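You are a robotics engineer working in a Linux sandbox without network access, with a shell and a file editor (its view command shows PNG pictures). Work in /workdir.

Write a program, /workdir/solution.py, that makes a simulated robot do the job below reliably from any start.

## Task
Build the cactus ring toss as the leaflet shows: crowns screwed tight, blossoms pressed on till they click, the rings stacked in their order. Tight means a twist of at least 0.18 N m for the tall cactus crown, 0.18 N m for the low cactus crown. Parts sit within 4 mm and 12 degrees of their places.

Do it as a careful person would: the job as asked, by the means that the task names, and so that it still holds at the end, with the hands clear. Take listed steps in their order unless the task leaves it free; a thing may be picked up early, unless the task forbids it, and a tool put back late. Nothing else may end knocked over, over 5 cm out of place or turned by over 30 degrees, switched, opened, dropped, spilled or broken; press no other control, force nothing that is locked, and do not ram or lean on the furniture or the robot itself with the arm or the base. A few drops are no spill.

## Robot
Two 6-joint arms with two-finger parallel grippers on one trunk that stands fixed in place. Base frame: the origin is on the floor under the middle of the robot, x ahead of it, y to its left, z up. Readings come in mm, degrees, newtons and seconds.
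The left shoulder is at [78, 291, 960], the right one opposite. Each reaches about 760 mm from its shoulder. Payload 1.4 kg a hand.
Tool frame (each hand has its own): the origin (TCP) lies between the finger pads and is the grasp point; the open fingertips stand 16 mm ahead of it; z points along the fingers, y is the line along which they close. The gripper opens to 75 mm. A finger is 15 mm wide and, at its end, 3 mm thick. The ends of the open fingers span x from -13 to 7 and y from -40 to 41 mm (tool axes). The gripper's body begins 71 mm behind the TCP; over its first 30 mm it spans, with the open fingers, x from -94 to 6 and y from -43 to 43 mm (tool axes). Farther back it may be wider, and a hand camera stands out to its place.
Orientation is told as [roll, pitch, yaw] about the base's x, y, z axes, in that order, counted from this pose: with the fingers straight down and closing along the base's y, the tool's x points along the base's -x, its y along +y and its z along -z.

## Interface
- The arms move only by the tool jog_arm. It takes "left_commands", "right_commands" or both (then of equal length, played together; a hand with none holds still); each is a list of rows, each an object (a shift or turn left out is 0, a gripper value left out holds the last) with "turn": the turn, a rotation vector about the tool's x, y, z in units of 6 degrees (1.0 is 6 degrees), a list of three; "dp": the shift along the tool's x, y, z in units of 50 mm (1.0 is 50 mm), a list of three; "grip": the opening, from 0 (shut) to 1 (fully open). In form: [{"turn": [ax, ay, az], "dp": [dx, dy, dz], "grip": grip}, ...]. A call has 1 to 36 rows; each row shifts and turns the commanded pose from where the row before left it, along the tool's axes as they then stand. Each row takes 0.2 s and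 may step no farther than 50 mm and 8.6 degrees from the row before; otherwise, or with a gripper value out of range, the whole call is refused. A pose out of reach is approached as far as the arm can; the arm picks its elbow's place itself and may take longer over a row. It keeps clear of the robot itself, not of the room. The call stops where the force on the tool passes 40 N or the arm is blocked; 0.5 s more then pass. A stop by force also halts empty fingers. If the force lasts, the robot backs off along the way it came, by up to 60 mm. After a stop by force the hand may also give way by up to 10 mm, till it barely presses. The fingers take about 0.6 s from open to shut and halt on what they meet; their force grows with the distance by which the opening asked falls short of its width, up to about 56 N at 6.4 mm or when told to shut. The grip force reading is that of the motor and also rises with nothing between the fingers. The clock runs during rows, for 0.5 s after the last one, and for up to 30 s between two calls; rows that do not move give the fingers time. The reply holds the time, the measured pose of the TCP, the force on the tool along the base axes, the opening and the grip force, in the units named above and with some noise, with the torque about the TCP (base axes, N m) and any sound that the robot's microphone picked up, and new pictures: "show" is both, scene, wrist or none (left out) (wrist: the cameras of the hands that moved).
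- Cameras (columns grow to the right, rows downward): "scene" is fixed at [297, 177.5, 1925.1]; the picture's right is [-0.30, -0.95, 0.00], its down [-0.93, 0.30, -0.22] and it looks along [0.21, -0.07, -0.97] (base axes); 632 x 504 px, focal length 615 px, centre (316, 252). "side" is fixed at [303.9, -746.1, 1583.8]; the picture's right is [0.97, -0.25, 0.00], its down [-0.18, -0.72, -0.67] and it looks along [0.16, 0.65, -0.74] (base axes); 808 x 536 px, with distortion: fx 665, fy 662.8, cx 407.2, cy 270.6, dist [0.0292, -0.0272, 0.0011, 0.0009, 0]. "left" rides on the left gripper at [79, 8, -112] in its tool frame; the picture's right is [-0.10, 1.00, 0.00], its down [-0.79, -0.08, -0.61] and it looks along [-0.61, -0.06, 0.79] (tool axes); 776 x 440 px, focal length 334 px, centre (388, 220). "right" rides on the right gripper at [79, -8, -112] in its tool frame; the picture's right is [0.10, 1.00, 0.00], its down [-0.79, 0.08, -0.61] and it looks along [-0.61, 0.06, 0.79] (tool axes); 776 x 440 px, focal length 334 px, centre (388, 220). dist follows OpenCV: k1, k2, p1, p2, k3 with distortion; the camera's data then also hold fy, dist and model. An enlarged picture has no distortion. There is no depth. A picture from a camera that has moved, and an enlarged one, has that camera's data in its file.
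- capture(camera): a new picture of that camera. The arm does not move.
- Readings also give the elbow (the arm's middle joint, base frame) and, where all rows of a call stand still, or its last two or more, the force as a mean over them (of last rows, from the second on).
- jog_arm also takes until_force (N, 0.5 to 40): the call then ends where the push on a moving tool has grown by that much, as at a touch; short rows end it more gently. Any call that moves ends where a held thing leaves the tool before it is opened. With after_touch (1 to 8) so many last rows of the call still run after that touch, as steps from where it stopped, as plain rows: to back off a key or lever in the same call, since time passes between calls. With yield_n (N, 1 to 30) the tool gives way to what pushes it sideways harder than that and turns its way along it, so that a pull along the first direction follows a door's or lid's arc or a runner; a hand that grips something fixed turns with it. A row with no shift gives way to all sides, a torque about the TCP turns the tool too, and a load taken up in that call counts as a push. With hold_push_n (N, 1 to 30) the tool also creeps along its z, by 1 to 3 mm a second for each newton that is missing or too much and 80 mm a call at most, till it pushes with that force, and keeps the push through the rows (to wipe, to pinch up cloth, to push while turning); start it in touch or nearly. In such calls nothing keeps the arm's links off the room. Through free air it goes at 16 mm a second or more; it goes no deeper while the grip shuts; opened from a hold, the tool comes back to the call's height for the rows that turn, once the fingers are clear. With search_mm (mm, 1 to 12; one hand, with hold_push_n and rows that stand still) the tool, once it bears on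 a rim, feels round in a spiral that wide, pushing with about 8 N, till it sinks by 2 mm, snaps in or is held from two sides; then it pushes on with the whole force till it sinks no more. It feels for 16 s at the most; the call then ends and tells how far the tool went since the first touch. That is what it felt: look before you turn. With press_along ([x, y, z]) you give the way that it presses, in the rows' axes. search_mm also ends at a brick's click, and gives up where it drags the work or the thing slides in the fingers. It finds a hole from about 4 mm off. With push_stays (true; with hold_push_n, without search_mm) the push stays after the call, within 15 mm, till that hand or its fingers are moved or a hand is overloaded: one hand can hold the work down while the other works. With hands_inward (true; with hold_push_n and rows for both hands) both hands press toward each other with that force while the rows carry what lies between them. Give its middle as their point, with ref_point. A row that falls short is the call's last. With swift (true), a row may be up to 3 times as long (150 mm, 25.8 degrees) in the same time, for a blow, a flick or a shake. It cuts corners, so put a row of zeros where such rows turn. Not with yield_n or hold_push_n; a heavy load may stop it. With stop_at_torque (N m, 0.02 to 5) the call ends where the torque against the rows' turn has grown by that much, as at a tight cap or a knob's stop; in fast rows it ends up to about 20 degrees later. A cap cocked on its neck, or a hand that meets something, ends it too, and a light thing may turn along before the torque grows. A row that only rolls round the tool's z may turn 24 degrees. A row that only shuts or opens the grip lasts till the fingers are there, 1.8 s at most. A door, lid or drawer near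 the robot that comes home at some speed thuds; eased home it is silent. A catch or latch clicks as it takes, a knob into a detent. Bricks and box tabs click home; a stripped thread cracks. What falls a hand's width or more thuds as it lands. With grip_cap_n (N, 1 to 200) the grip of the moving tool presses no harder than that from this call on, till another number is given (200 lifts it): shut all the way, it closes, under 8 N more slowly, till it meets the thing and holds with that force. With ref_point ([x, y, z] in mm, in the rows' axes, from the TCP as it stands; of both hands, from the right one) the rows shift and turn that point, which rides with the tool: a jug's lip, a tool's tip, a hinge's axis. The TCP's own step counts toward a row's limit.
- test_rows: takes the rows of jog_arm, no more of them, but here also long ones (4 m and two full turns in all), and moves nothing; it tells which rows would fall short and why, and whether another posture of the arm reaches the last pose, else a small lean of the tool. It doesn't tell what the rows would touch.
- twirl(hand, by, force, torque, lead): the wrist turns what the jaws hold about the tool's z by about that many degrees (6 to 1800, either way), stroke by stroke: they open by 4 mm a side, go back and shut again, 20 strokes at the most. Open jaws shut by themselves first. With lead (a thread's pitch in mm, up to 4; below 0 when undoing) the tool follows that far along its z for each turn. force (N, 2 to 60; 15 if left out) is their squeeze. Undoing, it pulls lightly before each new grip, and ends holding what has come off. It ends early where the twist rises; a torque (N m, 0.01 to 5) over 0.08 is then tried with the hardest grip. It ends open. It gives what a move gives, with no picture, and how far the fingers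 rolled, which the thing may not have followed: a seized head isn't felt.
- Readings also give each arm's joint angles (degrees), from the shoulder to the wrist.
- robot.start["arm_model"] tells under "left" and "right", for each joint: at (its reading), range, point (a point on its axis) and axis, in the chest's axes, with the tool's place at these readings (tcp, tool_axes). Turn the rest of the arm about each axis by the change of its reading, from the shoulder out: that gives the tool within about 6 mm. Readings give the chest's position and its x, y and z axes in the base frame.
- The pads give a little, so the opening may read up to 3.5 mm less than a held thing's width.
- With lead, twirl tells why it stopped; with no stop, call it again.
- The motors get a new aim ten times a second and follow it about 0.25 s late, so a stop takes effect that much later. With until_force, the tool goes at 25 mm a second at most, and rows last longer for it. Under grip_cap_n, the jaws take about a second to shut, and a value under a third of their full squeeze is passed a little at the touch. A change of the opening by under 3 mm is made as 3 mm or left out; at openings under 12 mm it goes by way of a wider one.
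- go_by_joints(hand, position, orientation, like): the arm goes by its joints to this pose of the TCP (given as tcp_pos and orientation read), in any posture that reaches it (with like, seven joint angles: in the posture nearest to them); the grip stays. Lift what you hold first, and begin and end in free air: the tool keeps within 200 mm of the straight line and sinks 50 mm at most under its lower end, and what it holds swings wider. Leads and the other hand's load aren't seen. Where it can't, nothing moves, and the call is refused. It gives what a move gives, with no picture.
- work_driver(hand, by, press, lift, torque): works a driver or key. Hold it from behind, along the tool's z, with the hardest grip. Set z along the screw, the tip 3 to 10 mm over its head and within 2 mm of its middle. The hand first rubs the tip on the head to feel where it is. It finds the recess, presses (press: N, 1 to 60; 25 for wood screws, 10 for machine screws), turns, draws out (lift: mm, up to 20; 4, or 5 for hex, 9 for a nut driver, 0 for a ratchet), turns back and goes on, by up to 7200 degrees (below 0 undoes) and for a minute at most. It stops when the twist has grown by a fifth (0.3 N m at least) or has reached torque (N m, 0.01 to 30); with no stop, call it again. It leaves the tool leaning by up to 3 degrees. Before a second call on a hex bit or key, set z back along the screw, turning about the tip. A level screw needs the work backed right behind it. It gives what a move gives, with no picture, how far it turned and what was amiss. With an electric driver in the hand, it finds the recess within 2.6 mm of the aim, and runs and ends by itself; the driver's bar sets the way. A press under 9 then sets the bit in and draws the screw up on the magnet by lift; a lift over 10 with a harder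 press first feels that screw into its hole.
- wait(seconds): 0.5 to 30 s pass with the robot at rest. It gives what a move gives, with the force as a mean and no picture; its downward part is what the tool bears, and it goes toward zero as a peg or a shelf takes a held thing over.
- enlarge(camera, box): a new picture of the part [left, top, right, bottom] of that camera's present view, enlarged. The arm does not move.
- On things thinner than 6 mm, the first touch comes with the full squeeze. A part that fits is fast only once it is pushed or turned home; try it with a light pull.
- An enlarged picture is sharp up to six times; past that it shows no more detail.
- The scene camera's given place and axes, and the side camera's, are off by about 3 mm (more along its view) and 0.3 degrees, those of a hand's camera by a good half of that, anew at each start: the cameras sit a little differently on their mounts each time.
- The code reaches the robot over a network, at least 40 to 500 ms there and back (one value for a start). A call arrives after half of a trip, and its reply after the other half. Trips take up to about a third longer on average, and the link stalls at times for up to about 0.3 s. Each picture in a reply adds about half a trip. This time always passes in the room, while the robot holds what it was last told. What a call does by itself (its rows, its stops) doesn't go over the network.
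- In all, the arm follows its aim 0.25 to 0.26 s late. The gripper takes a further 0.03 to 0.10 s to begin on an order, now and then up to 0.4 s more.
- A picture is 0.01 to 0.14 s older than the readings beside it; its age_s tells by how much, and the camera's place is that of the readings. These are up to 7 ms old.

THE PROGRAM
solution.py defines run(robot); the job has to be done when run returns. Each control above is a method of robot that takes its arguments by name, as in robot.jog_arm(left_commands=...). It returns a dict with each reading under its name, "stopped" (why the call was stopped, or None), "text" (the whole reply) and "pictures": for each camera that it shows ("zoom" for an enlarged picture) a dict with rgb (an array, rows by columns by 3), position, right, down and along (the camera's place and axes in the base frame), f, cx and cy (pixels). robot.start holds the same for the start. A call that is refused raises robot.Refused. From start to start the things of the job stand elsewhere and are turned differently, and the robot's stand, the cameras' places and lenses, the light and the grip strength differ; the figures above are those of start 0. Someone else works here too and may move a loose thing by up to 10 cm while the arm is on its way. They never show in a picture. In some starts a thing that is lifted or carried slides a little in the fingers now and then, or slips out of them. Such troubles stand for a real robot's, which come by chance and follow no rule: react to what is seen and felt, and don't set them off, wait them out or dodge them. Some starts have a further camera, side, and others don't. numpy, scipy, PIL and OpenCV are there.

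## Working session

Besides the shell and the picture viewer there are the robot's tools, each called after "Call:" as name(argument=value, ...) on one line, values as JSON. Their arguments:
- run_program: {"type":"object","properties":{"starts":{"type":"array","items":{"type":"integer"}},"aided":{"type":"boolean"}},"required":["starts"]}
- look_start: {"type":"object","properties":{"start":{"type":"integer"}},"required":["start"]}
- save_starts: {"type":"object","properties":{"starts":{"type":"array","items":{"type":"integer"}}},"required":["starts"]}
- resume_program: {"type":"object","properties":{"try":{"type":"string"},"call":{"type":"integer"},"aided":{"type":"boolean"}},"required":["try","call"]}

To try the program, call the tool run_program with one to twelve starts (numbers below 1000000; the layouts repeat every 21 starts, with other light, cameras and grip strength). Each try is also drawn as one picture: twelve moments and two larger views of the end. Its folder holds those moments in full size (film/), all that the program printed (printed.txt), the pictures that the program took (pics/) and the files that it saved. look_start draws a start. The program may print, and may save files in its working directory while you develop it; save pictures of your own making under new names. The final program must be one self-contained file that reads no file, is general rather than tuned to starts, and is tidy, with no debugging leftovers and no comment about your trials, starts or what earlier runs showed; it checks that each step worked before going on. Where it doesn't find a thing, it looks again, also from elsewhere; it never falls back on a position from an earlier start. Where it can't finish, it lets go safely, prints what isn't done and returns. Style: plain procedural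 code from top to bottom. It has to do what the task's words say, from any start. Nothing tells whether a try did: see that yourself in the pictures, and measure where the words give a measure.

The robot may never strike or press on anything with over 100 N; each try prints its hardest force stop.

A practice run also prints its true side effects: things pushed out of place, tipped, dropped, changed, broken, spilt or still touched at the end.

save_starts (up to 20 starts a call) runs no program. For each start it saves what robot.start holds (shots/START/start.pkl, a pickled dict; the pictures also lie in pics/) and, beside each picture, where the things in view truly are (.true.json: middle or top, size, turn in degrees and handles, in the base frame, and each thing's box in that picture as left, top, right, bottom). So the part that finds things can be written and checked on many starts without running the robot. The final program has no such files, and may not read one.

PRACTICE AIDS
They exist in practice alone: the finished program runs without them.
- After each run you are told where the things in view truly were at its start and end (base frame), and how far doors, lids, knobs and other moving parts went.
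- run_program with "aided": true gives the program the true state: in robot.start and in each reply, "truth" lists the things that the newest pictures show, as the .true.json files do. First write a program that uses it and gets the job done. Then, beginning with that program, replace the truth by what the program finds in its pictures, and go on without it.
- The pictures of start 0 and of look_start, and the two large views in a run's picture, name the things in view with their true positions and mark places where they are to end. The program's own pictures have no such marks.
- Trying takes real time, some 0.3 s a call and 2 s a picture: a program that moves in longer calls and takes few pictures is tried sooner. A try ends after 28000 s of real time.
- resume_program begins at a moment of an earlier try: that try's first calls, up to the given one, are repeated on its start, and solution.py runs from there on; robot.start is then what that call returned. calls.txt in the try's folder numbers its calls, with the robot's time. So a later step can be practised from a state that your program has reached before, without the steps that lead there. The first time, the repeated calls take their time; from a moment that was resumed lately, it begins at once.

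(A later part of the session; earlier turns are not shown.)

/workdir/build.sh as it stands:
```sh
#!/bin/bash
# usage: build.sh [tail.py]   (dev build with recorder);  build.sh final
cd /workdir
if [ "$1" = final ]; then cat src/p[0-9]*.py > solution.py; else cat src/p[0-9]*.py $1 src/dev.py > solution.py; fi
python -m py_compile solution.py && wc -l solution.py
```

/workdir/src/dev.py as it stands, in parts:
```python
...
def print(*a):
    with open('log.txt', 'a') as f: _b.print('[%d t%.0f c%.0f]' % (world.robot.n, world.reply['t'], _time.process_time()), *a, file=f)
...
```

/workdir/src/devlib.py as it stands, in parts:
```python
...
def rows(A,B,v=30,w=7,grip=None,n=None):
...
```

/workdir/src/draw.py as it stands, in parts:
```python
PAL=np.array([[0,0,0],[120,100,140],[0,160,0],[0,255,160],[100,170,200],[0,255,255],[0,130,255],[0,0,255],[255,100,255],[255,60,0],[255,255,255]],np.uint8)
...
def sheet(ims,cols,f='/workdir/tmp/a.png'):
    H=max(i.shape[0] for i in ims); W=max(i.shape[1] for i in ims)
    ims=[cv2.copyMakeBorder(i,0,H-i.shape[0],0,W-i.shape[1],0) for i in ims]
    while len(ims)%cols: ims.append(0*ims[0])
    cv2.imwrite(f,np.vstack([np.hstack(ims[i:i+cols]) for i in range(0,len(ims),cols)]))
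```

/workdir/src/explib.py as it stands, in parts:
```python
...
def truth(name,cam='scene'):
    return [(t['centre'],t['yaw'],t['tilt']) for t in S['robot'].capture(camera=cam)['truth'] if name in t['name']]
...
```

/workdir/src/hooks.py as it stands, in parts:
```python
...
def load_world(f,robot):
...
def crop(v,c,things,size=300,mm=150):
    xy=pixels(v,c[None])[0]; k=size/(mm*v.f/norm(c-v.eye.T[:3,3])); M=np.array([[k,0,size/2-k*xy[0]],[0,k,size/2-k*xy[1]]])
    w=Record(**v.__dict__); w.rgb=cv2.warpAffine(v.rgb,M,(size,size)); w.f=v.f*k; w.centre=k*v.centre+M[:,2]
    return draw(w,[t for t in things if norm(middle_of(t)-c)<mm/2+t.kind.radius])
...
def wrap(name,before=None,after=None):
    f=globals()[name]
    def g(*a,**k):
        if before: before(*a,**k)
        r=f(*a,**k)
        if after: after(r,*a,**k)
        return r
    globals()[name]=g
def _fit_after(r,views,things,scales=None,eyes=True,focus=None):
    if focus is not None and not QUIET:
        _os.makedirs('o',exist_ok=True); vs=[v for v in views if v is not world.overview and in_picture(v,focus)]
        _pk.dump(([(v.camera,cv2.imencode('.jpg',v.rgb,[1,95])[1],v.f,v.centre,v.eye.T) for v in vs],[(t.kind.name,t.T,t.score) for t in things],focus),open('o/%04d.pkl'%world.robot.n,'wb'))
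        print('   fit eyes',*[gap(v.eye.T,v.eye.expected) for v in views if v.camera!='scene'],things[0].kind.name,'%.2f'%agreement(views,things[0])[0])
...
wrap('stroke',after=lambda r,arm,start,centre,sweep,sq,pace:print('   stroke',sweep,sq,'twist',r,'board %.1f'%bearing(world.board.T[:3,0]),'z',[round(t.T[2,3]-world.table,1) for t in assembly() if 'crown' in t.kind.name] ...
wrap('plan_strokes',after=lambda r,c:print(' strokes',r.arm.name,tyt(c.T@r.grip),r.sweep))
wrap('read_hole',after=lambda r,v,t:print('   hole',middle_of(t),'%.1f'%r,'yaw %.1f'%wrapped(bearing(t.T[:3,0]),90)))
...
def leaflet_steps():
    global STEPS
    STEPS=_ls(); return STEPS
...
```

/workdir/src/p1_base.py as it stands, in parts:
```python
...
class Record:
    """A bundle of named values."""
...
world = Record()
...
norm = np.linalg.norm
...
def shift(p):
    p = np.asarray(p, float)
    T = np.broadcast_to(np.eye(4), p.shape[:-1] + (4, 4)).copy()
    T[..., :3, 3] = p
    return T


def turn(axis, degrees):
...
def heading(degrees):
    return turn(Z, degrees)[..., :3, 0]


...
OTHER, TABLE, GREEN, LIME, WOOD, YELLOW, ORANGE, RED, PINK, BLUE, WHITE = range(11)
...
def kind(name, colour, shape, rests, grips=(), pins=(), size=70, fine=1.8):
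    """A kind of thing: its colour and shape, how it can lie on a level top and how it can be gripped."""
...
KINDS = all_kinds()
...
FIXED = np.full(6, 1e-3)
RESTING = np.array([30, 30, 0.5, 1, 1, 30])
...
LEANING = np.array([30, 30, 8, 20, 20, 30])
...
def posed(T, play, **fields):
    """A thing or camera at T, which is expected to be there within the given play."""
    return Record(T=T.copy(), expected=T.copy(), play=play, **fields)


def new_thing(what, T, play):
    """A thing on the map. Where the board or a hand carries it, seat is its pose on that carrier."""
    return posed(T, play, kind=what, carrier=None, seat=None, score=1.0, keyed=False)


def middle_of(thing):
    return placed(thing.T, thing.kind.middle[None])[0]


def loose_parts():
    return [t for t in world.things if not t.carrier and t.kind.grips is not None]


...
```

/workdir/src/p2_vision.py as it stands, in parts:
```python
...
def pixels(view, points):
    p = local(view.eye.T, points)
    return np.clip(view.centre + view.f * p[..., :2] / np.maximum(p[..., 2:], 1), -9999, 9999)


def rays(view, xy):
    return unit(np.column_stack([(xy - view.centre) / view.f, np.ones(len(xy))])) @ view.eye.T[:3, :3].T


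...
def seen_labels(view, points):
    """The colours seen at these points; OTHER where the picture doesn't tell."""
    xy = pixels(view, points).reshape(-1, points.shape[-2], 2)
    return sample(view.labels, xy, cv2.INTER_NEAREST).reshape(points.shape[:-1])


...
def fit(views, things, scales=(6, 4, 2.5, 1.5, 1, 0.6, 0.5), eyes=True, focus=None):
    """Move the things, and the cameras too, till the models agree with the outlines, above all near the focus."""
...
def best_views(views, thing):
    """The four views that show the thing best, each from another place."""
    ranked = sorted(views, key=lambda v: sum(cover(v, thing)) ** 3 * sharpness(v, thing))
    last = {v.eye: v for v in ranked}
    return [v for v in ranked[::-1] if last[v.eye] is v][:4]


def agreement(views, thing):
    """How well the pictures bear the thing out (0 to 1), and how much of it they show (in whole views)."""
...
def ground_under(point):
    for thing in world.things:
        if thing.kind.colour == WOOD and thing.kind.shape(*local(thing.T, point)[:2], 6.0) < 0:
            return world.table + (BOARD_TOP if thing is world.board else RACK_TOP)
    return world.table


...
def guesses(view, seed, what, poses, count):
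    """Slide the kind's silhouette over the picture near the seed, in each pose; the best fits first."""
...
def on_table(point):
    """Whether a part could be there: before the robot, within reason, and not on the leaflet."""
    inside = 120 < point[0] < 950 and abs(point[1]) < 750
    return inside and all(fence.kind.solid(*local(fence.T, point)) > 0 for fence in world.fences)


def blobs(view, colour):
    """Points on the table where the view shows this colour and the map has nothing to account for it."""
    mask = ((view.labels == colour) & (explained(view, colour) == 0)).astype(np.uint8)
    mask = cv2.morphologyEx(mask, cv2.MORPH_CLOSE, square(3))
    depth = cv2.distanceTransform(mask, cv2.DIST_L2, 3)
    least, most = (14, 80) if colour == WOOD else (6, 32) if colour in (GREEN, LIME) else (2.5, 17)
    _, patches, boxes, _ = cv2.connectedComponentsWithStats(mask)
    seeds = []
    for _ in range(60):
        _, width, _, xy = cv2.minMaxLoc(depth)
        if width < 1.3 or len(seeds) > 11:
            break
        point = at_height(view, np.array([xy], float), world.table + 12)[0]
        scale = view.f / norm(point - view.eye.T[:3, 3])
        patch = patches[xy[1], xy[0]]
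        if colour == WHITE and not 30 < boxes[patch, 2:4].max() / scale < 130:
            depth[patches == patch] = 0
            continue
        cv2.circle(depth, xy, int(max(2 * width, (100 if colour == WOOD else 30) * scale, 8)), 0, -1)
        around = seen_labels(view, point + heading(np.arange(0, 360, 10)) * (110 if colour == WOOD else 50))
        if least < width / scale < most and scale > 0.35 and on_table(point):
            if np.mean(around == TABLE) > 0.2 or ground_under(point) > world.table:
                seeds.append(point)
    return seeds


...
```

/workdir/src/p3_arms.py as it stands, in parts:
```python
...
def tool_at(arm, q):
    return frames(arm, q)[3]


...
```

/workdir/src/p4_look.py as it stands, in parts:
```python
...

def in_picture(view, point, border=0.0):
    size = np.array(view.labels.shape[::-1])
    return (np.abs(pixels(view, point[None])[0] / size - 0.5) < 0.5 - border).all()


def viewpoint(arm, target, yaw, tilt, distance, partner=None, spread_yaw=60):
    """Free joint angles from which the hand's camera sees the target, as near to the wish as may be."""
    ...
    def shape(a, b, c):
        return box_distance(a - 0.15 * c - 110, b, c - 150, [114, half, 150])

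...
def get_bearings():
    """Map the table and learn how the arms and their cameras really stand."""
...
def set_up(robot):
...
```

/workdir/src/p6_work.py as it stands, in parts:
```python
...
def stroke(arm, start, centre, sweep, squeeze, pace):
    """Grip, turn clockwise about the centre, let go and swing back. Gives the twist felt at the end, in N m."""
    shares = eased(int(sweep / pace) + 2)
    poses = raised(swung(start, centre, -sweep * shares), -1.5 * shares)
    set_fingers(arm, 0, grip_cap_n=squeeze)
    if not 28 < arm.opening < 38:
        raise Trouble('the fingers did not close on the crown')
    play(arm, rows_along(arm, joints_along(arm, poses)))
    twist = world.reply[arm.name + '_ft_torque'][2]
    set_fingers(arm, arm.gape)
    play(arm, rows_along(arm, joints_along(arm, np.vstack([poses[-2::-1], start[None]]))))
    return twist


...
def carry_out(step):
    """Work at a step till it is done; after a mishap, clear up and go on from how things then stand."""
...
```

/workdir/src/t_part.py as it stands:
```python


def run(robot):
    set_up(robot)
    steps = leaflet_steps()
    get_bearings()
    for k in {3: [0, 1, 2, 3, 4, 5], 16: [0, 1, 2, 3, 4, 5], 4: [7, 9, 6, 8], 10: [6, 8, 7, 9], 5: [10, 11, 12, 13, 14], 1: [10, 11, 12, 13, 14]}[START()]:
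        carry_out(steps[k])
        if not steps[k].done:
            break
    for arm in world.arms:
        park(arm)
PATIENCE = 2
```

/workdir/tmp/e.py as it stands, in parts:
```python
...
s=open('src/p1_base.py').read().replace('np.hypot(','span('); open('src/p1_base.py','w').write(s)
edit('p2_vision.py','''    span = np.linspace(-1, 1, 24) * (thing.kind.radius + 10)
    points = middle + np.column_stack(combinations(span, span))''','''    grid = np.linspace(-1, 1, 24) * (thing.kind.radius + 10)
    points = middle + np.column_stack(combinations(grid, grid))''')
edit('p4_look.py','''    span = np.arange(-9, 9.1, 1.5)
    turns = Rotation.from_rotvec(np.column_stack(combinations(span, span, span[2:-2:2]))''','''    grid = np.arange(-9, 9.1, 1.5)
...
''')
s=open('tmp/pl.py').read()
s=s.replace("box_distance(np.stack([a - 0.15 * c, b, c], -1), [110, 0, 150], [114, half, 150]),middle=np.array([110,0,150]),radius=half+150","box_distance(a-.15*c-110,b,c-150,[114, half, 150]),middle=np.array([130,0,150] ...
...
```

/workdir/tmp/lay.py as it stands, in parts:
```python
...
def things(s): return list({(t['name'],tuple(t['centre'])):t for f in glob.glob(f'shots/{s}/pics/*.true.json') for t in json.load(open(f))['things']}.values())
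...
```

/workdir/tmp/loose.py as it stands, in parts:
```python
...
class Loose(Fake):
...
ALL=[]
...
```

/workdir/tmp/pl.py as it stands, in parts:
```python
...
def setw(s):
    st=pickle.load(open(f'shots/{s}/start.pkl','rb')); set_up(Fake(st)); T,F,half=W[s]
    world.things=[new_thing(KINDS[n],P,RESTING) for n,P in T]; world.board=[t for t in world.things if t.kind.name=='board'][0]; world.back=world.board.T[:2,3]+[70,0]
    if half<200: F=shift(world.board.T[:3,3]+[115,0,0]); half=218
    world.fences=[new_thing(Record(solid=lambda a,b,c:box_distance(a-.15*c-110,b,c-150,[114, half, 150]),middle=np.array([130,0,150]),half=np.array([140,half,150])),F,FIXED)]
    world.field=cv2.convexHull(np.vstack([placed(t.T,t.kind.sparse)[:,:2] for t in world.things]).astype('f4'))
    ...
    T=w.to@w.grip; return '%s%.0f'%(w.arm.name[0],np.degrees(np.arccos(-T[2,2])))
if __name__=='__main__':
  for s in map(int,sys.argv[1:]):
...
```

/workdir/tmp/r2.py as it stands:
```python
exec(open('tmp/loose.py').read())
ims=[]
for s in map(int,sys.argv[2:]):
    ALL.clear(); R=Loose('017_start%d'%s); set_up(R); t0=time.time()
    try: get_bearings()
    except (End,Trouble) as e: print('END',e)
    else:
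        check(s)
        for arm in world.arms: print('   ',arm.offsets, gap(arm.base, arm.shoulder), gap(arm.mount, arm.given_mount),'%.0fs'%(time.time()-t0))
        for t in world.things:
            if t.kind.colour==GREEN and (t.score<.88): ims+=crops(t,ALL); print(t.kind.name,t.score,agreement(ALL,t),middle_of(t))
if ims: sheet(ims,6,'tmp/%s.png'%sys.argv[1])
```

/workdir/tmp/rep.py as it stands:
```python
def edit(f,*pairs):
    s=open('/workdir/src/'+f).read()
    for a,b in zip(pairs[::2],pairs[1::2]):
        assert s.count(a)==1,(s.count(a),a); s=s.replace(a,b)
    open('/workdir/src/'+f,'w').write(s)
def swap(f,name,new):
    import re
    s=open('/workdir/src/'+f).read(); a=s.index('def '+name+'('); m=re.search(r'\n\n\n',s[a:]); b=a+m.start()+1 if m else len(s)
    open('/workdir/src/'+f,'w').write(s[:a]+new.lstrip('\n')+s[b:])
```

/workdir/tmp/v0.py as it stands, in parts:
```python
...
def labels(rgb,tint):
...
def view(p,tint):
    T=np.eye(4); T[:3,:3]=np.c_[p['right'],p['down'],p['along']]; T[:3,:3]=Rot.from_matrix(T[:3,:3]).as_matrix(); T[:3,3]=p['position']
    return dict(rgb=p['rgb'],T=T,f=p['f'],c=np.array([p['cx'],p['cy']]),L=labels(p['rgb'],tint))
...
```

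View /workdir/tmp/a.png

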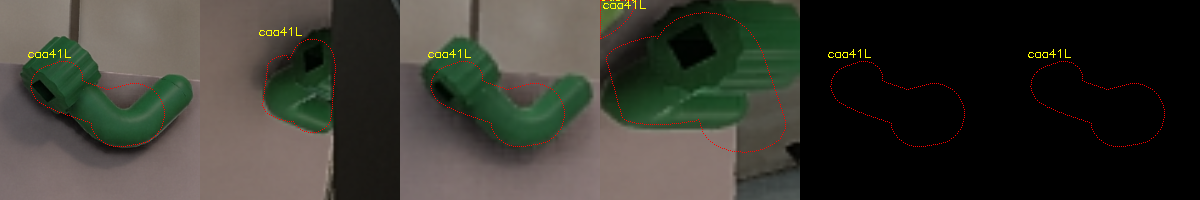

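```bash
cd /workdir; cat > tmp/d1.py <<'E'
exec(open('tmp/loose.py').read())
_id=identify
def identify(views,view,seed,kinds):
    r=_id(views,view,seed,kinds)
    if kinds[0].colour==GREEN: print(view.camera,seed,[k.name for k in kinds],r and (r.kind.name,round(r.score,2),middle_of(r),r.play is LEANING))
    return r
_rv=review
def review(v,t,least=.7):
    _rv(v,t,least); print('REVIEW',[(x.kind.name,round(x.score,2),x in world.things) for x in t if x.kind.colour==GREEN])
R=Loose('017_start3'); set_up(R); get_bearings()
t=min(world.things,key=lambda t:t.score)
print([(u['name'],u['centre'],u.get('size')) for u in truth(3) if norm(np.array(u['centre'])-middle_of(t))<90])
c=middle_of(t); exec(open('src/hooks.py').read().split('def tyt')[0])
sheet([crop(v,c,world.things,300,170) for v in ALL if in_picture(v,c,.05)][:8],4)
E
python tmp/d1.py
```

```text
scene [634.4 288.8 732. ] ['long trunk', 'short trunk', 'cactus arm', 'tall crown', 'low crown'] ('cactus arm', np.float64(0.87), array([664.7, 296.6, 746.7]), False)
scene [717.3 326.  732. ] ['long trunk', 'short trunk', 'cactus arm', 'tall crown', 'low crown'] ('cactus arm', np.float64(0.71), array([738.8, 319.4, 768.5]), True)
scene [723.2 393.7 732. ] ['long trunk', 'short trunk', 'cactus arm', 'tall crown', 'low crown'] ('cactus arm', np.float64(0.52), array([747.5, 373.3, 777.8]), True)
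scene [457.   40.6 732. ] ['long trunk', 'short trunk', 'cactus arm', 'tall crown', 'low crown'] ('low crown', np.float64(0.98), array([457.2,  40.2, 736.5]), False)
scene [450.  110.9 732. ] ['long trunk', 'short trunk', 'cactus arm', 'tall crown'] ('long trunk', np.float64(0.94), array([454. , 108.9, 740. ]), False)
scene [346.5 291.5 732. ] ['long trunk', 'short trunk', 'cactus arm', 'tall crown'] ('cactus arm', np.float64(0.69), array([324.7, 279.1, 747.9]), True)
scene [ 367.1 -164.8  732. ] ['long trunk', 'short trunk', 'cactus arm', 'tall crown'] ('tall crown', np.float64(0.95), array([ 368.6, -164. ,  736.5]), False)
scene [473.2 -72.7 732. ] ['long trunk', 'short trunk', 'cactus arm'] ('short trunk', np.float64(0.94), array([473.5, -72.6, 731. ]), False)
scene [350.6  42.  732. ] ['long trunk', 'cactus arm'] ('long trunk', np.float64(0.95), array([357.5,  40.7, 740. ]), False)
REVIEW [('cactus arm', np.float64(0.96), True), ('cactus arm', np.float64(0.15), False), ('cactus arm', np.float64(0.41), False), ('low crown', np.float64(0.95), True), ('long trunk', np.float64(0.97), True), ('cactus arm', np.float64(0.75), False), ('tall crown', np.float64(0.92), True), ('short trunk', np.float64(0.95), True), ('long trunk', np.float64(0.96), True)]
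scene [721.5 324.7 744.1] ['cactus arm'] ('cactus arm', np.float64(0.95), array([725.2, 352. , 757.9]), False)
scene [351.1 288.6 744.1] ['cactus arm'] ('cactus arm', np.float64(0.42), array([336.1, 276.9, 756.6]), True)
left [ 878.2 -332.4  744.1] ['cactus arm'] ('cactus arm', np.float64(0.0), array([ 910.3, -364.6,  762.9]), False)
REVIEW [('cactus arm', np.float64(0.97), True), ('low crown', np.float64(0.95), True), ('long trunk', np.float64(0.97), True), ('tall crown', np.float64(0.92), True), ('short trunk', np.float64(0.95), True), ('long trunk', np.float64(0.96), True), ('cactus arm', np.float64(0.95), True), ('cactus arm', np.float64(0.46), False)]
scene [351.4 284.2 744.1] ['cactus arm'] ('cactus arm', np.float64(0.41), array([336.2, 272.8, 756.6]), True)
left [ 876.2 -339.5  744.1] ['cactus arm'] ('cactus arm', np.float64(0.0), array([ 906.3, -377.2,  762.9]), False)
[('cactus arm', [321.0, 281.0, 734.0], [75.0, 34.0, 62.0])]
```

View /workdir/tmp/a.png

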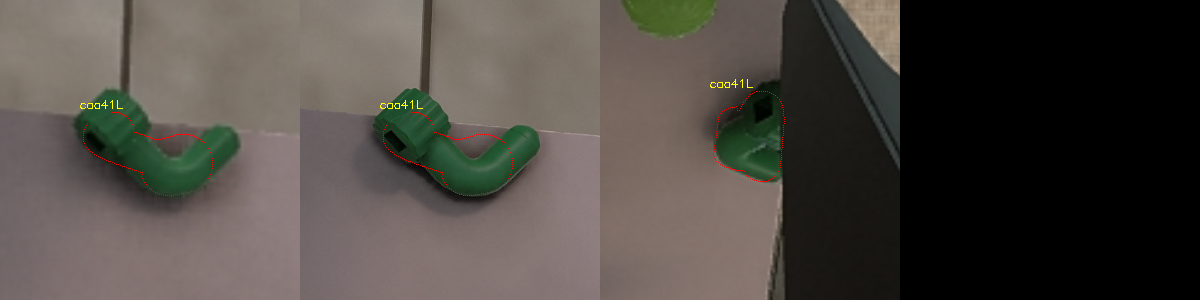

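```bash
cd /workdir; cat > tmp/d1.py <<'E'
exec(open('tmp/loose.py').read())
R=Loose('017_start3'); set_up(R); get_bearings()
t=min(world.things,key=lambda t:t.score); world.things.remove(t)
exec(open('src/hooks.py').read().split('def tyt')[0])
c=np.array([322,277,746.]); ims=[]
vs=[v for v in ALL if in_picture(v,c,0.0)]
seeds=[(v,s) for v in vs for s in blobs(v,GREEN) if norm(s-c)<70]; print([(v.camera,s) for v,s in seeds])
v,seed=seeds[0]; what=KINDS['cactus arm']
for rest in what.rests[:2]:
    for sc,T in guesses(v,seed,what,turn(Z,np.arange(0,360,10))@rest,4):
        th=new_thing(what,T,RESTING); bv=best_views(ALL,th); a=middle_of(th); ims.append(crop(v,c,[th],200,130)); fit(bv,[th],(4,2.5,1.5,1,.6),eyes=False)
        print('%.2f'%sc,a,middle_of(th),[(b.camera,np.round(agreement([b],th),2).tolist()) for b in bv])
for w in vs[:4]:
    w=Record(**w.__dict__); w.rgb=PAL[w.labels][...,::-1].copy(); ims.append(crop(w,c,[],200,130))
sheet(ims,6)
E
python tmp/d1.py
```

```text
[('scene', array([318.7, 251.7, 744.1])), ('scene', array([344.5, 279.5, 744.1])), ('scene', array([324. , 309.1, 744.1])), ('scene', array([319. , 252.5, 744.1])), ('scene', array([344.6, 278.6, 744.1])), ('scene', array([324.1, 310.4, 744.1])), ('right', array([329.8, 266.9, 744.1])), ('right', array([332.7, 282.8, 744.1]))]
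0.42 [321.6 280.7 745.8] [321.9 281.1 745.9] [('scene', [0.28, 0.94]), ('right', [0.2, 0.9]), ('right', [0.29, 0.7]), ('left', [0.0, 0.0])]
0.33 [317.9 274.1 745.8] [316.2 271.6 745. ] [('scene', [0.22, 0.94]), ('right', [0.35, 0.79]), ('right', [0.51, 0.63]), ('left', [0.0, 0.0])]
0.31 [320.3 288.6 745.8] [318.  290.5 743.5] [('scene', [0.33, 0.98]), ('right', [0.34, 0.84]), ('right', [0.79, 0.58]), ('left', [0.0, 0.0])]
0.22 [348.4 254.4 745.8] [348.5 252.4 746.7] [('scene', [0.59, 0.98]), ('right', [0.47, 0.92]), ('right', [0.28, 0.67]), ('left', [0.0, 0.32])]
0.78 [320.8 275.9 745.8] [320.6 277.6 746.1] [('scene', [0.98, 1.0]), ('right', [0.88, 0.93]), ('right', [0.88, 0.75]), ('left', [0.0, 0.0])]
0.34 [317.9 274.1 745.8] [319.1 275.  746.2] [('scene', [0.21, 0.95]), ('right', [0.54, 0.82]), ('right', [0.57, 0.56]), ('left', [0.0, 0.0])]
0.29 [324.1 280.1 745.8] [324.1 277.3 746.4] [('scene', [0.27, 0.91]), ('right', [0.56, 0.82]), ('right', [0.49, 0.88]), ('left', [0.0, 0.0])]
0.18 [338.1 254.4 745.8] [338.4 257.6 746.4] [('scene', [0.13, 0.96]), ('right', [0.3, 0.92]), ('right', [0.26, 0.68]), ('left', [0.0, 0.0])]
```

View /workdir/tmp/a.png

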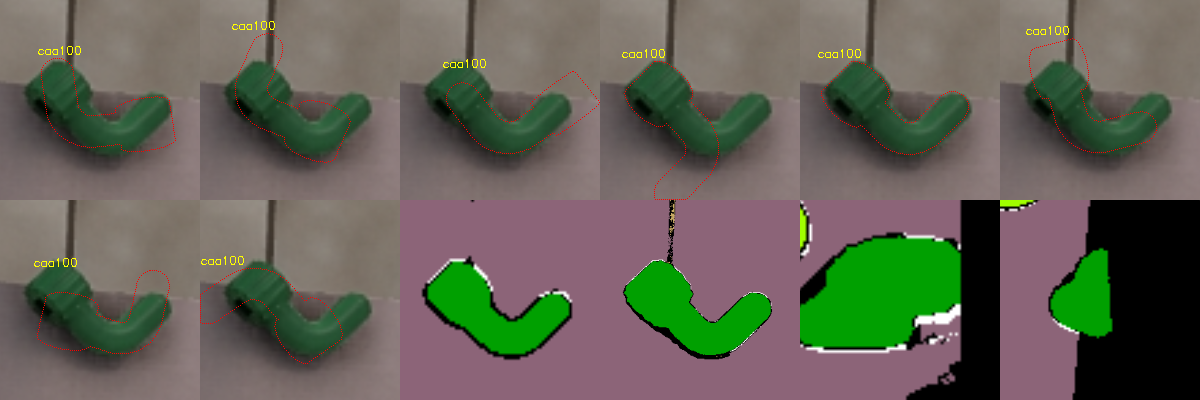

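```bash
cd /workdir; python - <<'E'
import sys; sys.path.insert(0,'tmp')
from rep import *
edit('p2_vision.py',
"""        around = seen_labels(view, point + heading(np.arange(0, 360, 10)) * (110 if colour == WOOD else 50))
        if least < width / scale < most and scale > 0.35 and on_table(point):
            if np.mean(around == TABLE) > 0.2 or ground_under(point) > world.table:
""","""        around = point + heading(np.arange(0, 360, 10)) * (110 if colour == WOOD else 50)
        whole = colour == WOOD or view is world.overview or np.mean([in_picture(view, p) for p in around]) > 0.85
        if least < width / scale < most and scale > 0.35 and whole and on_table(point):
            if np.mean(seen_labels(view, around) == TABLE) > 0.2 or ground_under(point) > world.table:
""",
"def rays(view, xy):",'''def in_picture(view, point, border=0.0):
    return (np.abs(pixels(view, point[None])[0] / view.rgb.shape[1::-1] - 0.5) < 0.5 - border).all()


def rays(view, xy):''')
edit('p4_look.py','''def in_picture(view, point, border=0.0):
    size = np.array(view.labels.shape[::-1])
    return (np.abs(pixels(view, point[None])[0] / size - 0.5) < 0.5 - border).all()


''','')
E
(python tmp/r2.py a 3 4 5 0 > tmp/o1.txt &  python tmp/r2.py b 6 14 15 16 17 > tmp/o2.txt; wait); grep -v "^    " tmp/o1.txt tmp/o2.txt | sed 's/np.float64//g' | cut -c1-220; ./build.sh src/t_part.py
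```

```text
tmp/o1.txt:3 off [-1.  -4.2 11.5] scale 1.0059 rot -0.06 yaw 0.4 n 15 dups 0 rack 1 [] MISS [] low [('white ring', (0.8))]
tmp/o1.txt:4 off [13.6  0.9  3.9] scale 1.0071 rot 0.05 yaw 0.2 n 15 dups 0 rack 1 [] MISS [] low [('pink blossom', (0.81))]
tmp/o1.txt:5 off [11.6 -5.1  4.3] scale 1.0058 rot 0.18 yaw 0.3 n 15 dups 0 rack 1 [] MISS [] low [('long trunk', (0.81))]
tmp/o1.txt:long trunk 0.8127016961287382 ((0.8574715706648792), (8.533742331288344)) [465.6  29.  744. ]
tmp/o1.txt:0 off [13.8  0.5 -0.2] scale 1.0058 rot 0.04 yaw -0.0 n 15 dups 0 rack 1 [] MISS [] low []
tmp/o2.txt:6 off [ 1.3 -3.7 -0.9] scale 1.0054 rot -0.39 yaw -0.3 n 15 dups 0 rack 1 [] MISS [] low []
tmp/o2.txt:14 off [13.1 -3.6  4.7] scale 1.0049 rot -0.02 yaw 0.3 n 15 dups 0 rack 1 [] MISS [] low []
tmp/o2.txt:15 off [ 5.1 -4.8 -3.1] scale 1.0045 rot 0.05 yaw 0.1 n 15 dups 0 rack 1 [] MISS [] low [('rack', (0.85)), ('pink blossom', (0.84))]
tmp/o2.txt:16 off [ 6.3 -5.7  3.7] scale 1.0039 rot -0.04 yaw 0.1 n 15 dups 0 rack 1 [] MISS [] low []
tmp/o2.txt:17 off [9.7 2.  4.5] scale 1.0047 rot -0.05 yaw -0.4 n 15 dups 0 rack 1 [] MISS [] low []
1883 solution.py
```

```bash
cd /workdir; cat > tmp/dry.py <<'E'
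# kinematic dry run: perfect arms, no pictures.  usage: dry.py [-v] layouts...
import os,glob
exec(open('tmp/pl.py').read().split("if __name__")[0])
VERB='-v' in sys.argv
H=open('src/hooks.py').read(); exec(H[:H.index('def _fit_after')])
_print=print
ROWS=[0,0]
def play(arm,rows,**o):
    ROWS[0]+=len(rows); ROWS[1]+=1+len(rows)//36; arm.q=arm.goal
    if 'grip' in rows[0]:
        arm.opening=rows[0]['grip']*75 or WIDTH[0]
    world.reply={'text':'click',arm.name+'_ft_torque':[0,0,TW[0]],'t':0}
WIDTH=[33]; TW=[0]
def hand_view(arm,point=None): return Record(eye=posed(tool_at(arm,arm.q)@arm.mount,FIXED),camera=arm.name)
def scene_view(p=None): return Record()
def fit(*a,**k): pass
def agreement(*a): return 1.,1.
def look_closer(*a): pass
def read_hole(*a): return 0
def trust_eye(*a): pass
def follow_board(v): pass
def discover(*a): pass
def blobs(*a): return []
OUT=[]
def _t(w,ab):
    WIDTH[0]=w.width; OUT.append('%s%.0f'%(w.arm.name[0],np.degrees(np.arccos(-(w.part.T@w.grip)[2,2])))+('/%.0f'%np.degrees(np.arccos(-(w.to@w.grip)[2,2]))+('v%.0f'%(w.to[2,3]-world.table-STEP.height) if w.to[2,3]-world.table-STEP.height>4 else '') if w.final else '>'))
wrap('take',_t)
def _s(arm,start,centre,sweep,sq,pace):
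    WIDTH[0]=33; STEP.tot=getattr(STEP,'tot',0)+sweep; TW[0]=.4*(STEP.tot>1080)
wrap('stroke',_s)
wrap('plan_strokes',after=lambda r,c:OUT.append('[%s%.0f,%.0f]'%(r.arm.name[0],np.degrees(np.arccos(-(c.T@r.grip)[2,2])),r.sweep)))
def print(*a):
    OUT.append('{'+str(a[0]).split(': ')[-1][:22]+'}')
if os.path.exists('tmp/dryhook.py'): exec(open('tmp/dryhook.py').read())
PATIENCE=2
def setup(s):
    f=sorted(glob.glob('maps/%d_*.pkl'%s))
    setw(s); world.robot.Refused=KeyError
    if f: load_world(f[-1],world.robot)
    for a in world.arms: a.calibrated=True; a.q=a.goal
    return bool(f)
if __name__=='__main__':
  for s in [int(a) for a in sys.argv[1:] if a.isdigit()]:
    real=setup(s); t0=time.time(); OUT.clear(); ROWS[:]=0,0
    for k,STEP in enumerate(leaflet_steps()):
        OUT.append(' %d:'%k); carry_out(STEP)
        if not STEP.done:
            OUT.append('FAIL')
            for a in world.arms: a.held=a.escape=None
            if not STEP.part:
                part=[t for t in loose_parts() if t.kind is STEP.kind][0]; part.seat=shift([STEP.post,0,STEP.height])@turn(Z,STEP.turns[0]); part.T=world.board.T@part.seat; part.carrier=world.board
    _print(s,'*'*real,'%.0f'%world.board.T[0,3],''.join(OUT),'| sim %.0fs cpu %.0fs'%(ROWS[0]*.2+ROWS[1]*.9,time.time()-t0),flush=True)
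E
python tmp/dry.py 3 1 2>&1 | tail -20
```

```text
3  613  0:l48/48v12 1:l36/36 2:l7/90v15 3:{no way to take the cac}{no way to take the cac}{no way to take the cac}FAIL 4:l36/36 5:{no way to take the cac}{no way to take the cac}{no way to take the cac}FAIL 6:r24/66[l48,80] 7:l18/72[l84,45] 8:l48/48 9:l48/48 10:r42/42 11:r48/48v9 12:r30/30v9 13:r30/30 14:r30/30 | sim 1180s cpu 28s
1  555  0:r54/54 1:r42/42 2:l19>l38/36 3:l8>l7/90 4:l36/36 5:{no way to take the cac}{no way to take the cac}{no way to take the cac}FAIL 6:l30/60[l42,80] 7:l30/60[r36,35] 8:l30/30 9:l30/30 10:r36/36 11:r48/48v9{no free way for the ri}r48/48v9{no free way for the ri}r42/42v9{no free way for the ri}FAIL 12:r36/36v9 13:r36/36v9 14:r30/30 | sim 1289s cpu 29s
```

Call:
run_program(starts=[3,16,4,10,5,1])

```text
start 3: the program ran to its end; ended at 279 s after 136 calls; force stops 0; side effects: toss long1 is still touched; picture: runs/019_start3/film.png
truly, at the start (base frame, mm): game board middle [613.0, 40.0, 795.0], turned -96.0 degrees; long trunk piece middle [457.0, 105.0, 740.0], turned 102.0 degrees; cactus arm middle [665.0, 290.0, 746.0], turned 71.0 degrees; short trunk piece middle [476.0, -75.0, 731.0], turned -152.0 degrees; cactus arm middle [321.0, 281.0, 734.0], turned 49.0 degrees; long trunk piece middle [361.0, 38.0, 740.0], turned 152.0 degrees; cactus arm middle [723.0, 348.0, 746.0], turned -67.0 degrees; barrel cactus middle [378.0, 114.0, 752.0], turned -114.0 degrees; toss ring middle [431.0, -315.0, 725.0], turned -17.0 degrees; toss ring middle [550.0, -263.0, 725.0], turned 159.0 degrees; toss ring middle [469.0, -152.0, 725.0], turned -69.0 degrees; toss ring middle [653.0, -404.0, 725.0], turned 85.0 degrees; tall cactus crown middle [374.0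, -162.0, 737.0], turned -36.0 degrees; cactus blossom middle [353.0, -43.0, 727.0], turned -129.0 degrees; low cactus crown middle [459.0, 34.0, 737.0], turned -18.0 degrees; cactus blossom middle [481.0, 187.0, 727.0], turned 92.0 degrees
truly, at the end (base frame, mm): game board middle [613.0, 40.0, 795.0], turned -96.0 degrees; long trunk piece middle [212.0, 537.0, 1018.0], turned 159.0 degrees; cactus arm middle [665.0, 290.0, 746.0], turned 71.0 degrees; short trunk piece middle [476.0, -75.0, 731.0], turned -152.0 degrees; cactus arm middle [321.0, 281.0, 734.0], turned 49.0 degrees; long trunk piece middle [361.0, 38.0, 740.0], turned 152.0 degrees; cactus arm middle [723.0, 348.0, 746.0], turned -67.0 degrees; barrel cactus middle [378.0, 114.0, 752.0], turned -114.0 degrees; toss ring middle [431.0, -315.0, 725.0], turned -17.0 degrees; toss ring middle [550.0, -263.0, 725.0], turned 159.0 degrees; toss ring middle [469.0, -152.0, 725.0], turned -69.0 degrees; toss ring middle [653.0, -404.0, 725.0], turned 85.0 degrees; tall cactus crown middle [374.0, -162.0, 737.0], turned -36.0 degrees; cactus blossom middle [353.0, -43.0, 727.0], turned -129.0 degrees; low cactus crown middle [459.0, 34.0, 737.0], turned -18.0 degrees; cactus blossom middle [481.0, 187.0, 727.0], turned 92.0 degrees
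[136 t279 c57] END 0FAIL!!!

start 16: the program ran to its end; ended at 295 s after 128 calls; force stops 0; side effects: toss long2 is still touched; picture: runs/019_start16/film.png
truly, at the start (base frame, mm): game board middle [467.0, 143.0, 795.0], turned -89.0 degrees; long trunk piece middle [340.0, 343.0, 740.0], turned 3.0 degrees; cactus arm middle [196.0, 129.0, 734.0], turned -34.0 degrees; short trunk piece middle [352.0, 242.0, 731.0], turned -160.0 degrees; cactus arm middle [301.0, 173.0, 734.0], turned -108.0 degrees; long trunk piece middle [478.0, -76.0, 740.0], turned 159.0 degrees; cactus arm middle [699.0, 461.0, 734.0], turned -81.0 degrees; barrel cactus middle [268.0, 419.0, 752.0], turned 165.0 degrees; toss ring middle [249.0, -72.0, 725.0], turned 131.0 degrees; toss ring middle [427.0, -271.0, 725.0], turned -62.0 degrees; toss ring middle [572.0, -194.0, 725.0], turned 163.0 degrees; toss ring middle [477.0, -157.0, 725.0], turned -142.0 degrees; tall cactus crown middle [355.0, -137.0, 737.0], turned -161.0 degrees; cactus blossom middle [369.0, -40.0, 727.0], turned -43.0 degrees; low cactus crown middle [210.0, 303.0, 737.0], turned -121.0 degrees; cactus blossom middle [278.0, 30.0, 727.0], turned 42.0 degrees
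truly, at the end (base frame, mm): game board middle [467.0, 143.0, 795.0], turned -89.0 degrees; long trunk piece middle [340.0, 343.0, 740.0], turned 3.0 degrees; cactus arm middle [196.0, 129.0, 734.0], turned -34.0 degrees; short trunk piece middle [352.0, 242.0, 731.0], turned -160.0 degrees; cactus arm middle [301.0, 173.0, 734.0], turned -108.0 degrees; long trunk piece middle [211.0, 545.0, 1017.0], turned -104.0 degrees; cactus arm middle [699.0, 461.0, 734.0], turned -81.0 degrees; barrel cactus middle [268.0, 419.0, 752.0], turned 165.0 degrees; toss ring middle [249.0, -72.0, 725.0], turned 131.0 degrees; toss ring middle [427.0, -271.0, 725.0], turned -62.0 degrees; toss ring middle [572.0, -194.0, 725.0], turned 163.0 degrees; toss ring middle [477.0, -157.0, 725.0], turned -142.0 degrees; tall cactus crown middle [355.0, -137.0, 737.0], turned -161.0 degrees; cactus blossom middle [369.0, -40.0, 727.0], turned -43.0 degrees; low cactus crown middle [210.0, 303.0, 737.0], turned -121.0 degrees; cactus blossom middle [278.0, 30.0, 727.0], turned 42.0 degrees
[128 t295 c55] END 0FAIL!!!

start 4: the program ran to its end; ended at 461 s after 217 calls; force stops 0; side effects: toss low crown is still touched; picture: runs/019_start4/film.png
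truly, at the start (base frame, mm): game board middle [685.0, 97.0, 795.0], turned -90.0 degrees; long trunk piece middle [410.0, 356.0, 740.0], turned 7.0 degrees; cactus arm middle [556.0, 371.0, 746.0], turned 157.0 degrees; short trunk piece middle [486.0, 151.0, 731.0], turned -103.0 degrees; cactus arm middle [787.0, 308.0, 734.0], turned 50.0 degrees; long trunk piece middle [500.0, 89.0, 740.0], turned 59.0 degrees; cactus arm middle [534.0, 191.0, 734.0], turned 159.0 degrees; barrel cactus middle [474.0, 18.0, 752.0], turned 77.0 degrees; toss ring middle [743.0, -220.0, 725.0], turned 161.0 degrees; toss ring middle [456.0, -90.0, 725.0], turned -105.0 degrees; toss ring middle [545.0, -300.0, 725.0], turned -18.0 degrees; toss ring middle [586.0, -186.0, 725.0], turned -24.0 degrees; tall cactus crown middle [404.0, 85.0, 737.0], turned -100.0 degrees; cactus blossom middle [417.0, 271.0, 727.0], turned -50.0 degrees; low cactus crown middle [556.0, -102.0, 737.0], turned -17.0 degrees; cactus blossom middle [586.0, -27.0, 727.0], turned 175.0 degrees
truly, at the end (base frame, mm): game board middle [683.0, 97.0, 795.0], turned -91.0 degrees; long trunk piece middle [410.0, 356.0, 740.0], turned 7.0 degrees; cactus arm middle [556.0, 371.0, 746.0], turned 157.0 degrees; short trunk piece middle [486.0, 151.0, 731.0], turned -103.0 degrees; cactus arm middle [787.0, 308.0, 734.0], turned 50.0 degrees; long trunk piece middle [500.0, 89.0, 740.0], turned 59.0 degrees; cactus arm middle [534.0, 191.0, 734.0], turned 159.0 degrees; barrel cactus middle [474.0, 18.0, 752.0], turned 77.0 degrees; toss ring middle [743.0, -220.0, 725.0], turned 161.0 degrees; toss ring middle [456.0, -90.0, 725.0], turned -105.0 degrees; toss ring middle [545.0, -300.0, 725.0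], turned -18.0 degrees; toss ring middle [586.0, -186.0, 725.0], turned -24.0 degrees; tall cactus crown middle [404.0, 85.0, 737.0], turned -100.0 degrees; cactus blossom middle [417.0, 271.0, 727.0], turned -50.0 degrees; low cactus crown middle [217.0, 560.0, 1027.0], turned -41.0 degrees; cactus blossom middle [586.0, -27.0, 727.0], turned 175.0 degrees
[217 t461 c51] END 7FAIL!!!

start 10: the program ran to its end; ended at 407 s after 173 calls; force stops 0; side effects: toss tall crown is still touched; picture: runs/019_start10/film.png
truly, at the start (base frame, mm): game board middle [533.0, 18.0, 795.0], turned -90.0 degrees; long trunk piece middle [374.0, -28.0, 740.0], turned 89.0 degrees; cactus arm middle [622.0, 298.0, 734.0], turned 77.0 degrees; short trunk piece middle [296.0, 268.0, 731.0], turned 91.0 degrees; cactus arm middle [475.0, 273.0, 763.0], turned -90.0 degrees; long trunk piece middle [245.0, -268.0, 740.0], turned 5.0 degrees; cactus arm middle [424.0, 467.0, 734.0], turned -19.0 degrees; barrel cactus middle [553.0, 390.0, 752.0], turned 159.0 degrees; toss ring middle [493.0, -228.0, 725.0], turned -171.0 degrees; toss ring middle [367.0, -256.0, 725.0], turned -29.0 degrees; toss ring middle [555.0, -415.0, 725.0], turned -94.0 degrees; toss ring middle [375.0, -355.0, 725.0], turned -56.0 degrees; tall cactus crown middle [360.0, -171.0, 737.0], turned 84.0 degrees; cactus blossom middle [393.0, 160.0, 727.0], turned -103.0 degrees; low cactus crown middle [260.0, -19.0, 737.0], turned -104.0 degrees; cactus blossom middle [430.0, 48.0, 727.0], turned -98.0 degrees
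truly, at the end (base frame, mm): game board middle [533.0, 18.0, 795.0], turned -90.0 degrees; long trunk piece middle [374.0, -28.0, 740.0], turned 89.0 degrees; cactus arm middle [622.0, 298.0, 734.0], turned 77.0 degrees; short trunk piece middle [296.0, 268.0, 731.0], turned 91.0 degrees; cactus arm middle [475.0, 273.0, 763.0], turned -90.0 degrees; long trunk piece middle [245.0, -268.0, 740.0], turned 5.0 degrees; cactus arm middle [424.0, 467.0, 734.0], turned -19.0 degrees; barrel cactus middle [553.0, 390.0, 752.0], turned 159.0 degrees; toss ring middle [493.0, -228.0, 725.0], turned -171.0 degrees; toss ring middle [367.0, -256.0, 725.0], turned -29.0 degrees; toss ring middle [555.0, -415.0, 725.0], turned -94.0 degrees; toss ring middle [375.0, -355.0, 725.0], turned -56.0 degrees; tall cactus crown middle [217.0, 553.0, 1027.0], turned 3.0 degrees; cactus blossom middle [393.0, 160.0, 727.0], turned -103.0 degrees; low cactus crown middle [260.0, -19.0, 737.0], turned -104.0 degrees; cactus blossom middle [430.0, 48.0, 727.0], turned -98.0 degrees
[173 t407 c58] END 6FAIL!!!

start 5: the program ran to its end; ended at 519 s after 261 calls; force stops 0; side effects: toss white ring is still touched; picture: runs/019_start5/film.png
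truly, at the start (base frame, mm): game board middle [605.0, -70.0, 795.0], turned -90.0 degrees; long trunk piece middle [455.0, 34.0, 740.0], turned -171.0 degrees; cactus arm middle [765.0, 126.0, 734.0], turned -113.0 degrees; short trunk piece middle [441.0, -21.0, 731.0], turned -174.0 degrees; cactus arm middle [536.0, 230.0, 760.0], turned 4.0 degrees; long trunk piece middle [659.0, -504.0, 740.0], turned 82.0 degrees; cactus arm middle [517.0, 335.0, 734.0], turned 164.0 degrees; barrel cactus middle [428.0, 181.0, 752.0], turned 86.0 degrees; toss ring middle [607.0, -423.0, 725.0], turned -45.0 degrees; toss ring middle [463.0, -344.0, 725.0], turned -11.0 degrees; toss ring middle [621.0, -296.0, 725.0], turned -81.0 degrees; toss ring middle [357.0, -317.0, 725.0], turned 173.0 degrees; tall cactus crown middle [460.0, -107.0, 737.0], turned 149.0 degrees; cactus blossom middle [359.0, -107.0, 727.0], turned 65.0 degrees; low cactus crown middle [458.0, -481.0, 737.0], turned 169.0 degrees; cactus blossom middle [456.0, -203.0, 727.0], turned 85.0 degrees
truly, at the end (base frame, mm): game board middle [605.0, -70.0, 795.0], turned -90.0 degrees; long trunk piece middle [455.0, 34.0, 740.0], turned -171.0 degrees; cactus arm middle [765.0, 126.0, 734.0], turned -113.0 degrees; short trunk piece middle [441.0, -21.0, 731.0], turned -174.0 degrees; cactus arm middle [536.0, 230.0, 760.0], turned 4.0 degrees; long trunk piece middle [659.0, -504.0, 740.0], turned 82.0 degrees; cactus arm middle [517.0, 335.0, 734.0], turned 164.0 degrees; barrel cactus middle [604.0, -200.0, 776.0], turned 47.0 degrees; toss ring middle [603.0, -201.0, 749.0], turned -9.0 degrees; toss ring middle [603.0, -201.0, 760.0], turned -23.0 degrees; toss ring middle [212.0,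 -541.0, 1017.0], turned -138.0 degrees; toss ring middle [357.0, -317.0, 725.0], turned 173.0 degrees; tall cactus crown middle [460.0, -107.0, 737.0], turned 149.0 degrees; cactus blossom middle [359.0, -107.0, 727.0], turned 65.0 degrees; low cactus crown middle [458.0, -481.0, 737.0], turned 169.0 degrees; cactus blossom middle [456.0, -203.0, 727.0], turned 85.0 degrees
[261 t519 c69] END 10 11 12! 13FAIL!!!

start 1: the program ran to its end; ended at 418 s after 198 calls; force stops 0; side effects: none; picture: runs/019_start1/film.png
truly, at the start (base frame, mm): game board middle [555.0, 30.0, 795.0], turned -90.0 degrees; long trunk piece middle [438.0, 193.0, 740.0], turned 58.0 degrees; cactus arm middle [702.0, 291.0, 734.0], turned -30.0 degrees; short trunk piece middle [330.0, -116.0, 731.0], turned 122.0 degrees; cactus arm middle [628.0, 395.0, 750.0], turned -67.0 degrees; long trunk piece middle [382.0, -17.0, 740.0], turned -86.0 degrees; cactus arm middle [540.0, 294.0, 746.0], turned -82.0 degrees; barrel cactus middle [294.0, 133.0, 752.0], turned -156.0 degrees; toss ring middle [425.0, -145.0, 725.0], turned -36.0 degrees; toss ring middle [443.0, -285.0, 725.0], turned 12.0 degrees; toss ring middle [592.0, -229.0, 725.0], turned 6.0 degrees; toss ring middle [696.0, -366.0, 725.0], turned 1.0 degrees; tall cactus crown middle [322.0, 249.0, 737.0], turned -63.0 degrees; cactus blossom middle [331.0, 15.0, 727.0], turned 121.0 degrees; low cactus crown middle [397.0, 56.0, 737.0], turned -15.0 degrees; cactus blossom middle [297.0, -33.0, 727.0], turned -16.0 degrees
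truly, at the end (base frame, mm): game board middle [555.0, 30.0, 795.0], turned -90.0 degrees; long trunk piece middle [438.0, 193.0, 740.0], turned 58.0 degrees; cactus arm middle [702.0, 291.0, 734.0], turned -30.0 degrees; short trunk piece middle [330.0, -116.0, 731.0], turned 122.0 degrees; cactus arm middle [628.0, 395.0, 750.0], turned -67.0 degrees; long trunk piece middle [382.0, -17.0, 740.0], turned -86.0 degrees; cactus arm middle [540.0, 294.0, 746.0], turned -82.0 degrees; barrel cactus middle [555.0, -100.0, 776.0], turned 176.0 degrees; toss ring middle [554.0, -100.0, 749.0], turned 17.0 degrees; toss ring middle [488.0, -188.0, 725.0], turned -11.0 degrees; toss ring middle [592.0, -229.0, 725.0], turned 6.0 degrees; toss ring middle [696.0, -366.0, 725.0], turned 1.0 degrees; tall cactus crown middle [322.0, 249.0, 737.0], turned -63.0 degrees; cactus blossom middle [331.0, 15.0, 727.0], turned 121.0 degrees; low cactus crown middle [397.0, 56.0, 737.0], turned -15.0 degrees; cactus blossom middle [297.0, -33.0, 727.0], turned -16.0 degrees
[198 t418 c54] END 10 11! 12FAIL!!!
```

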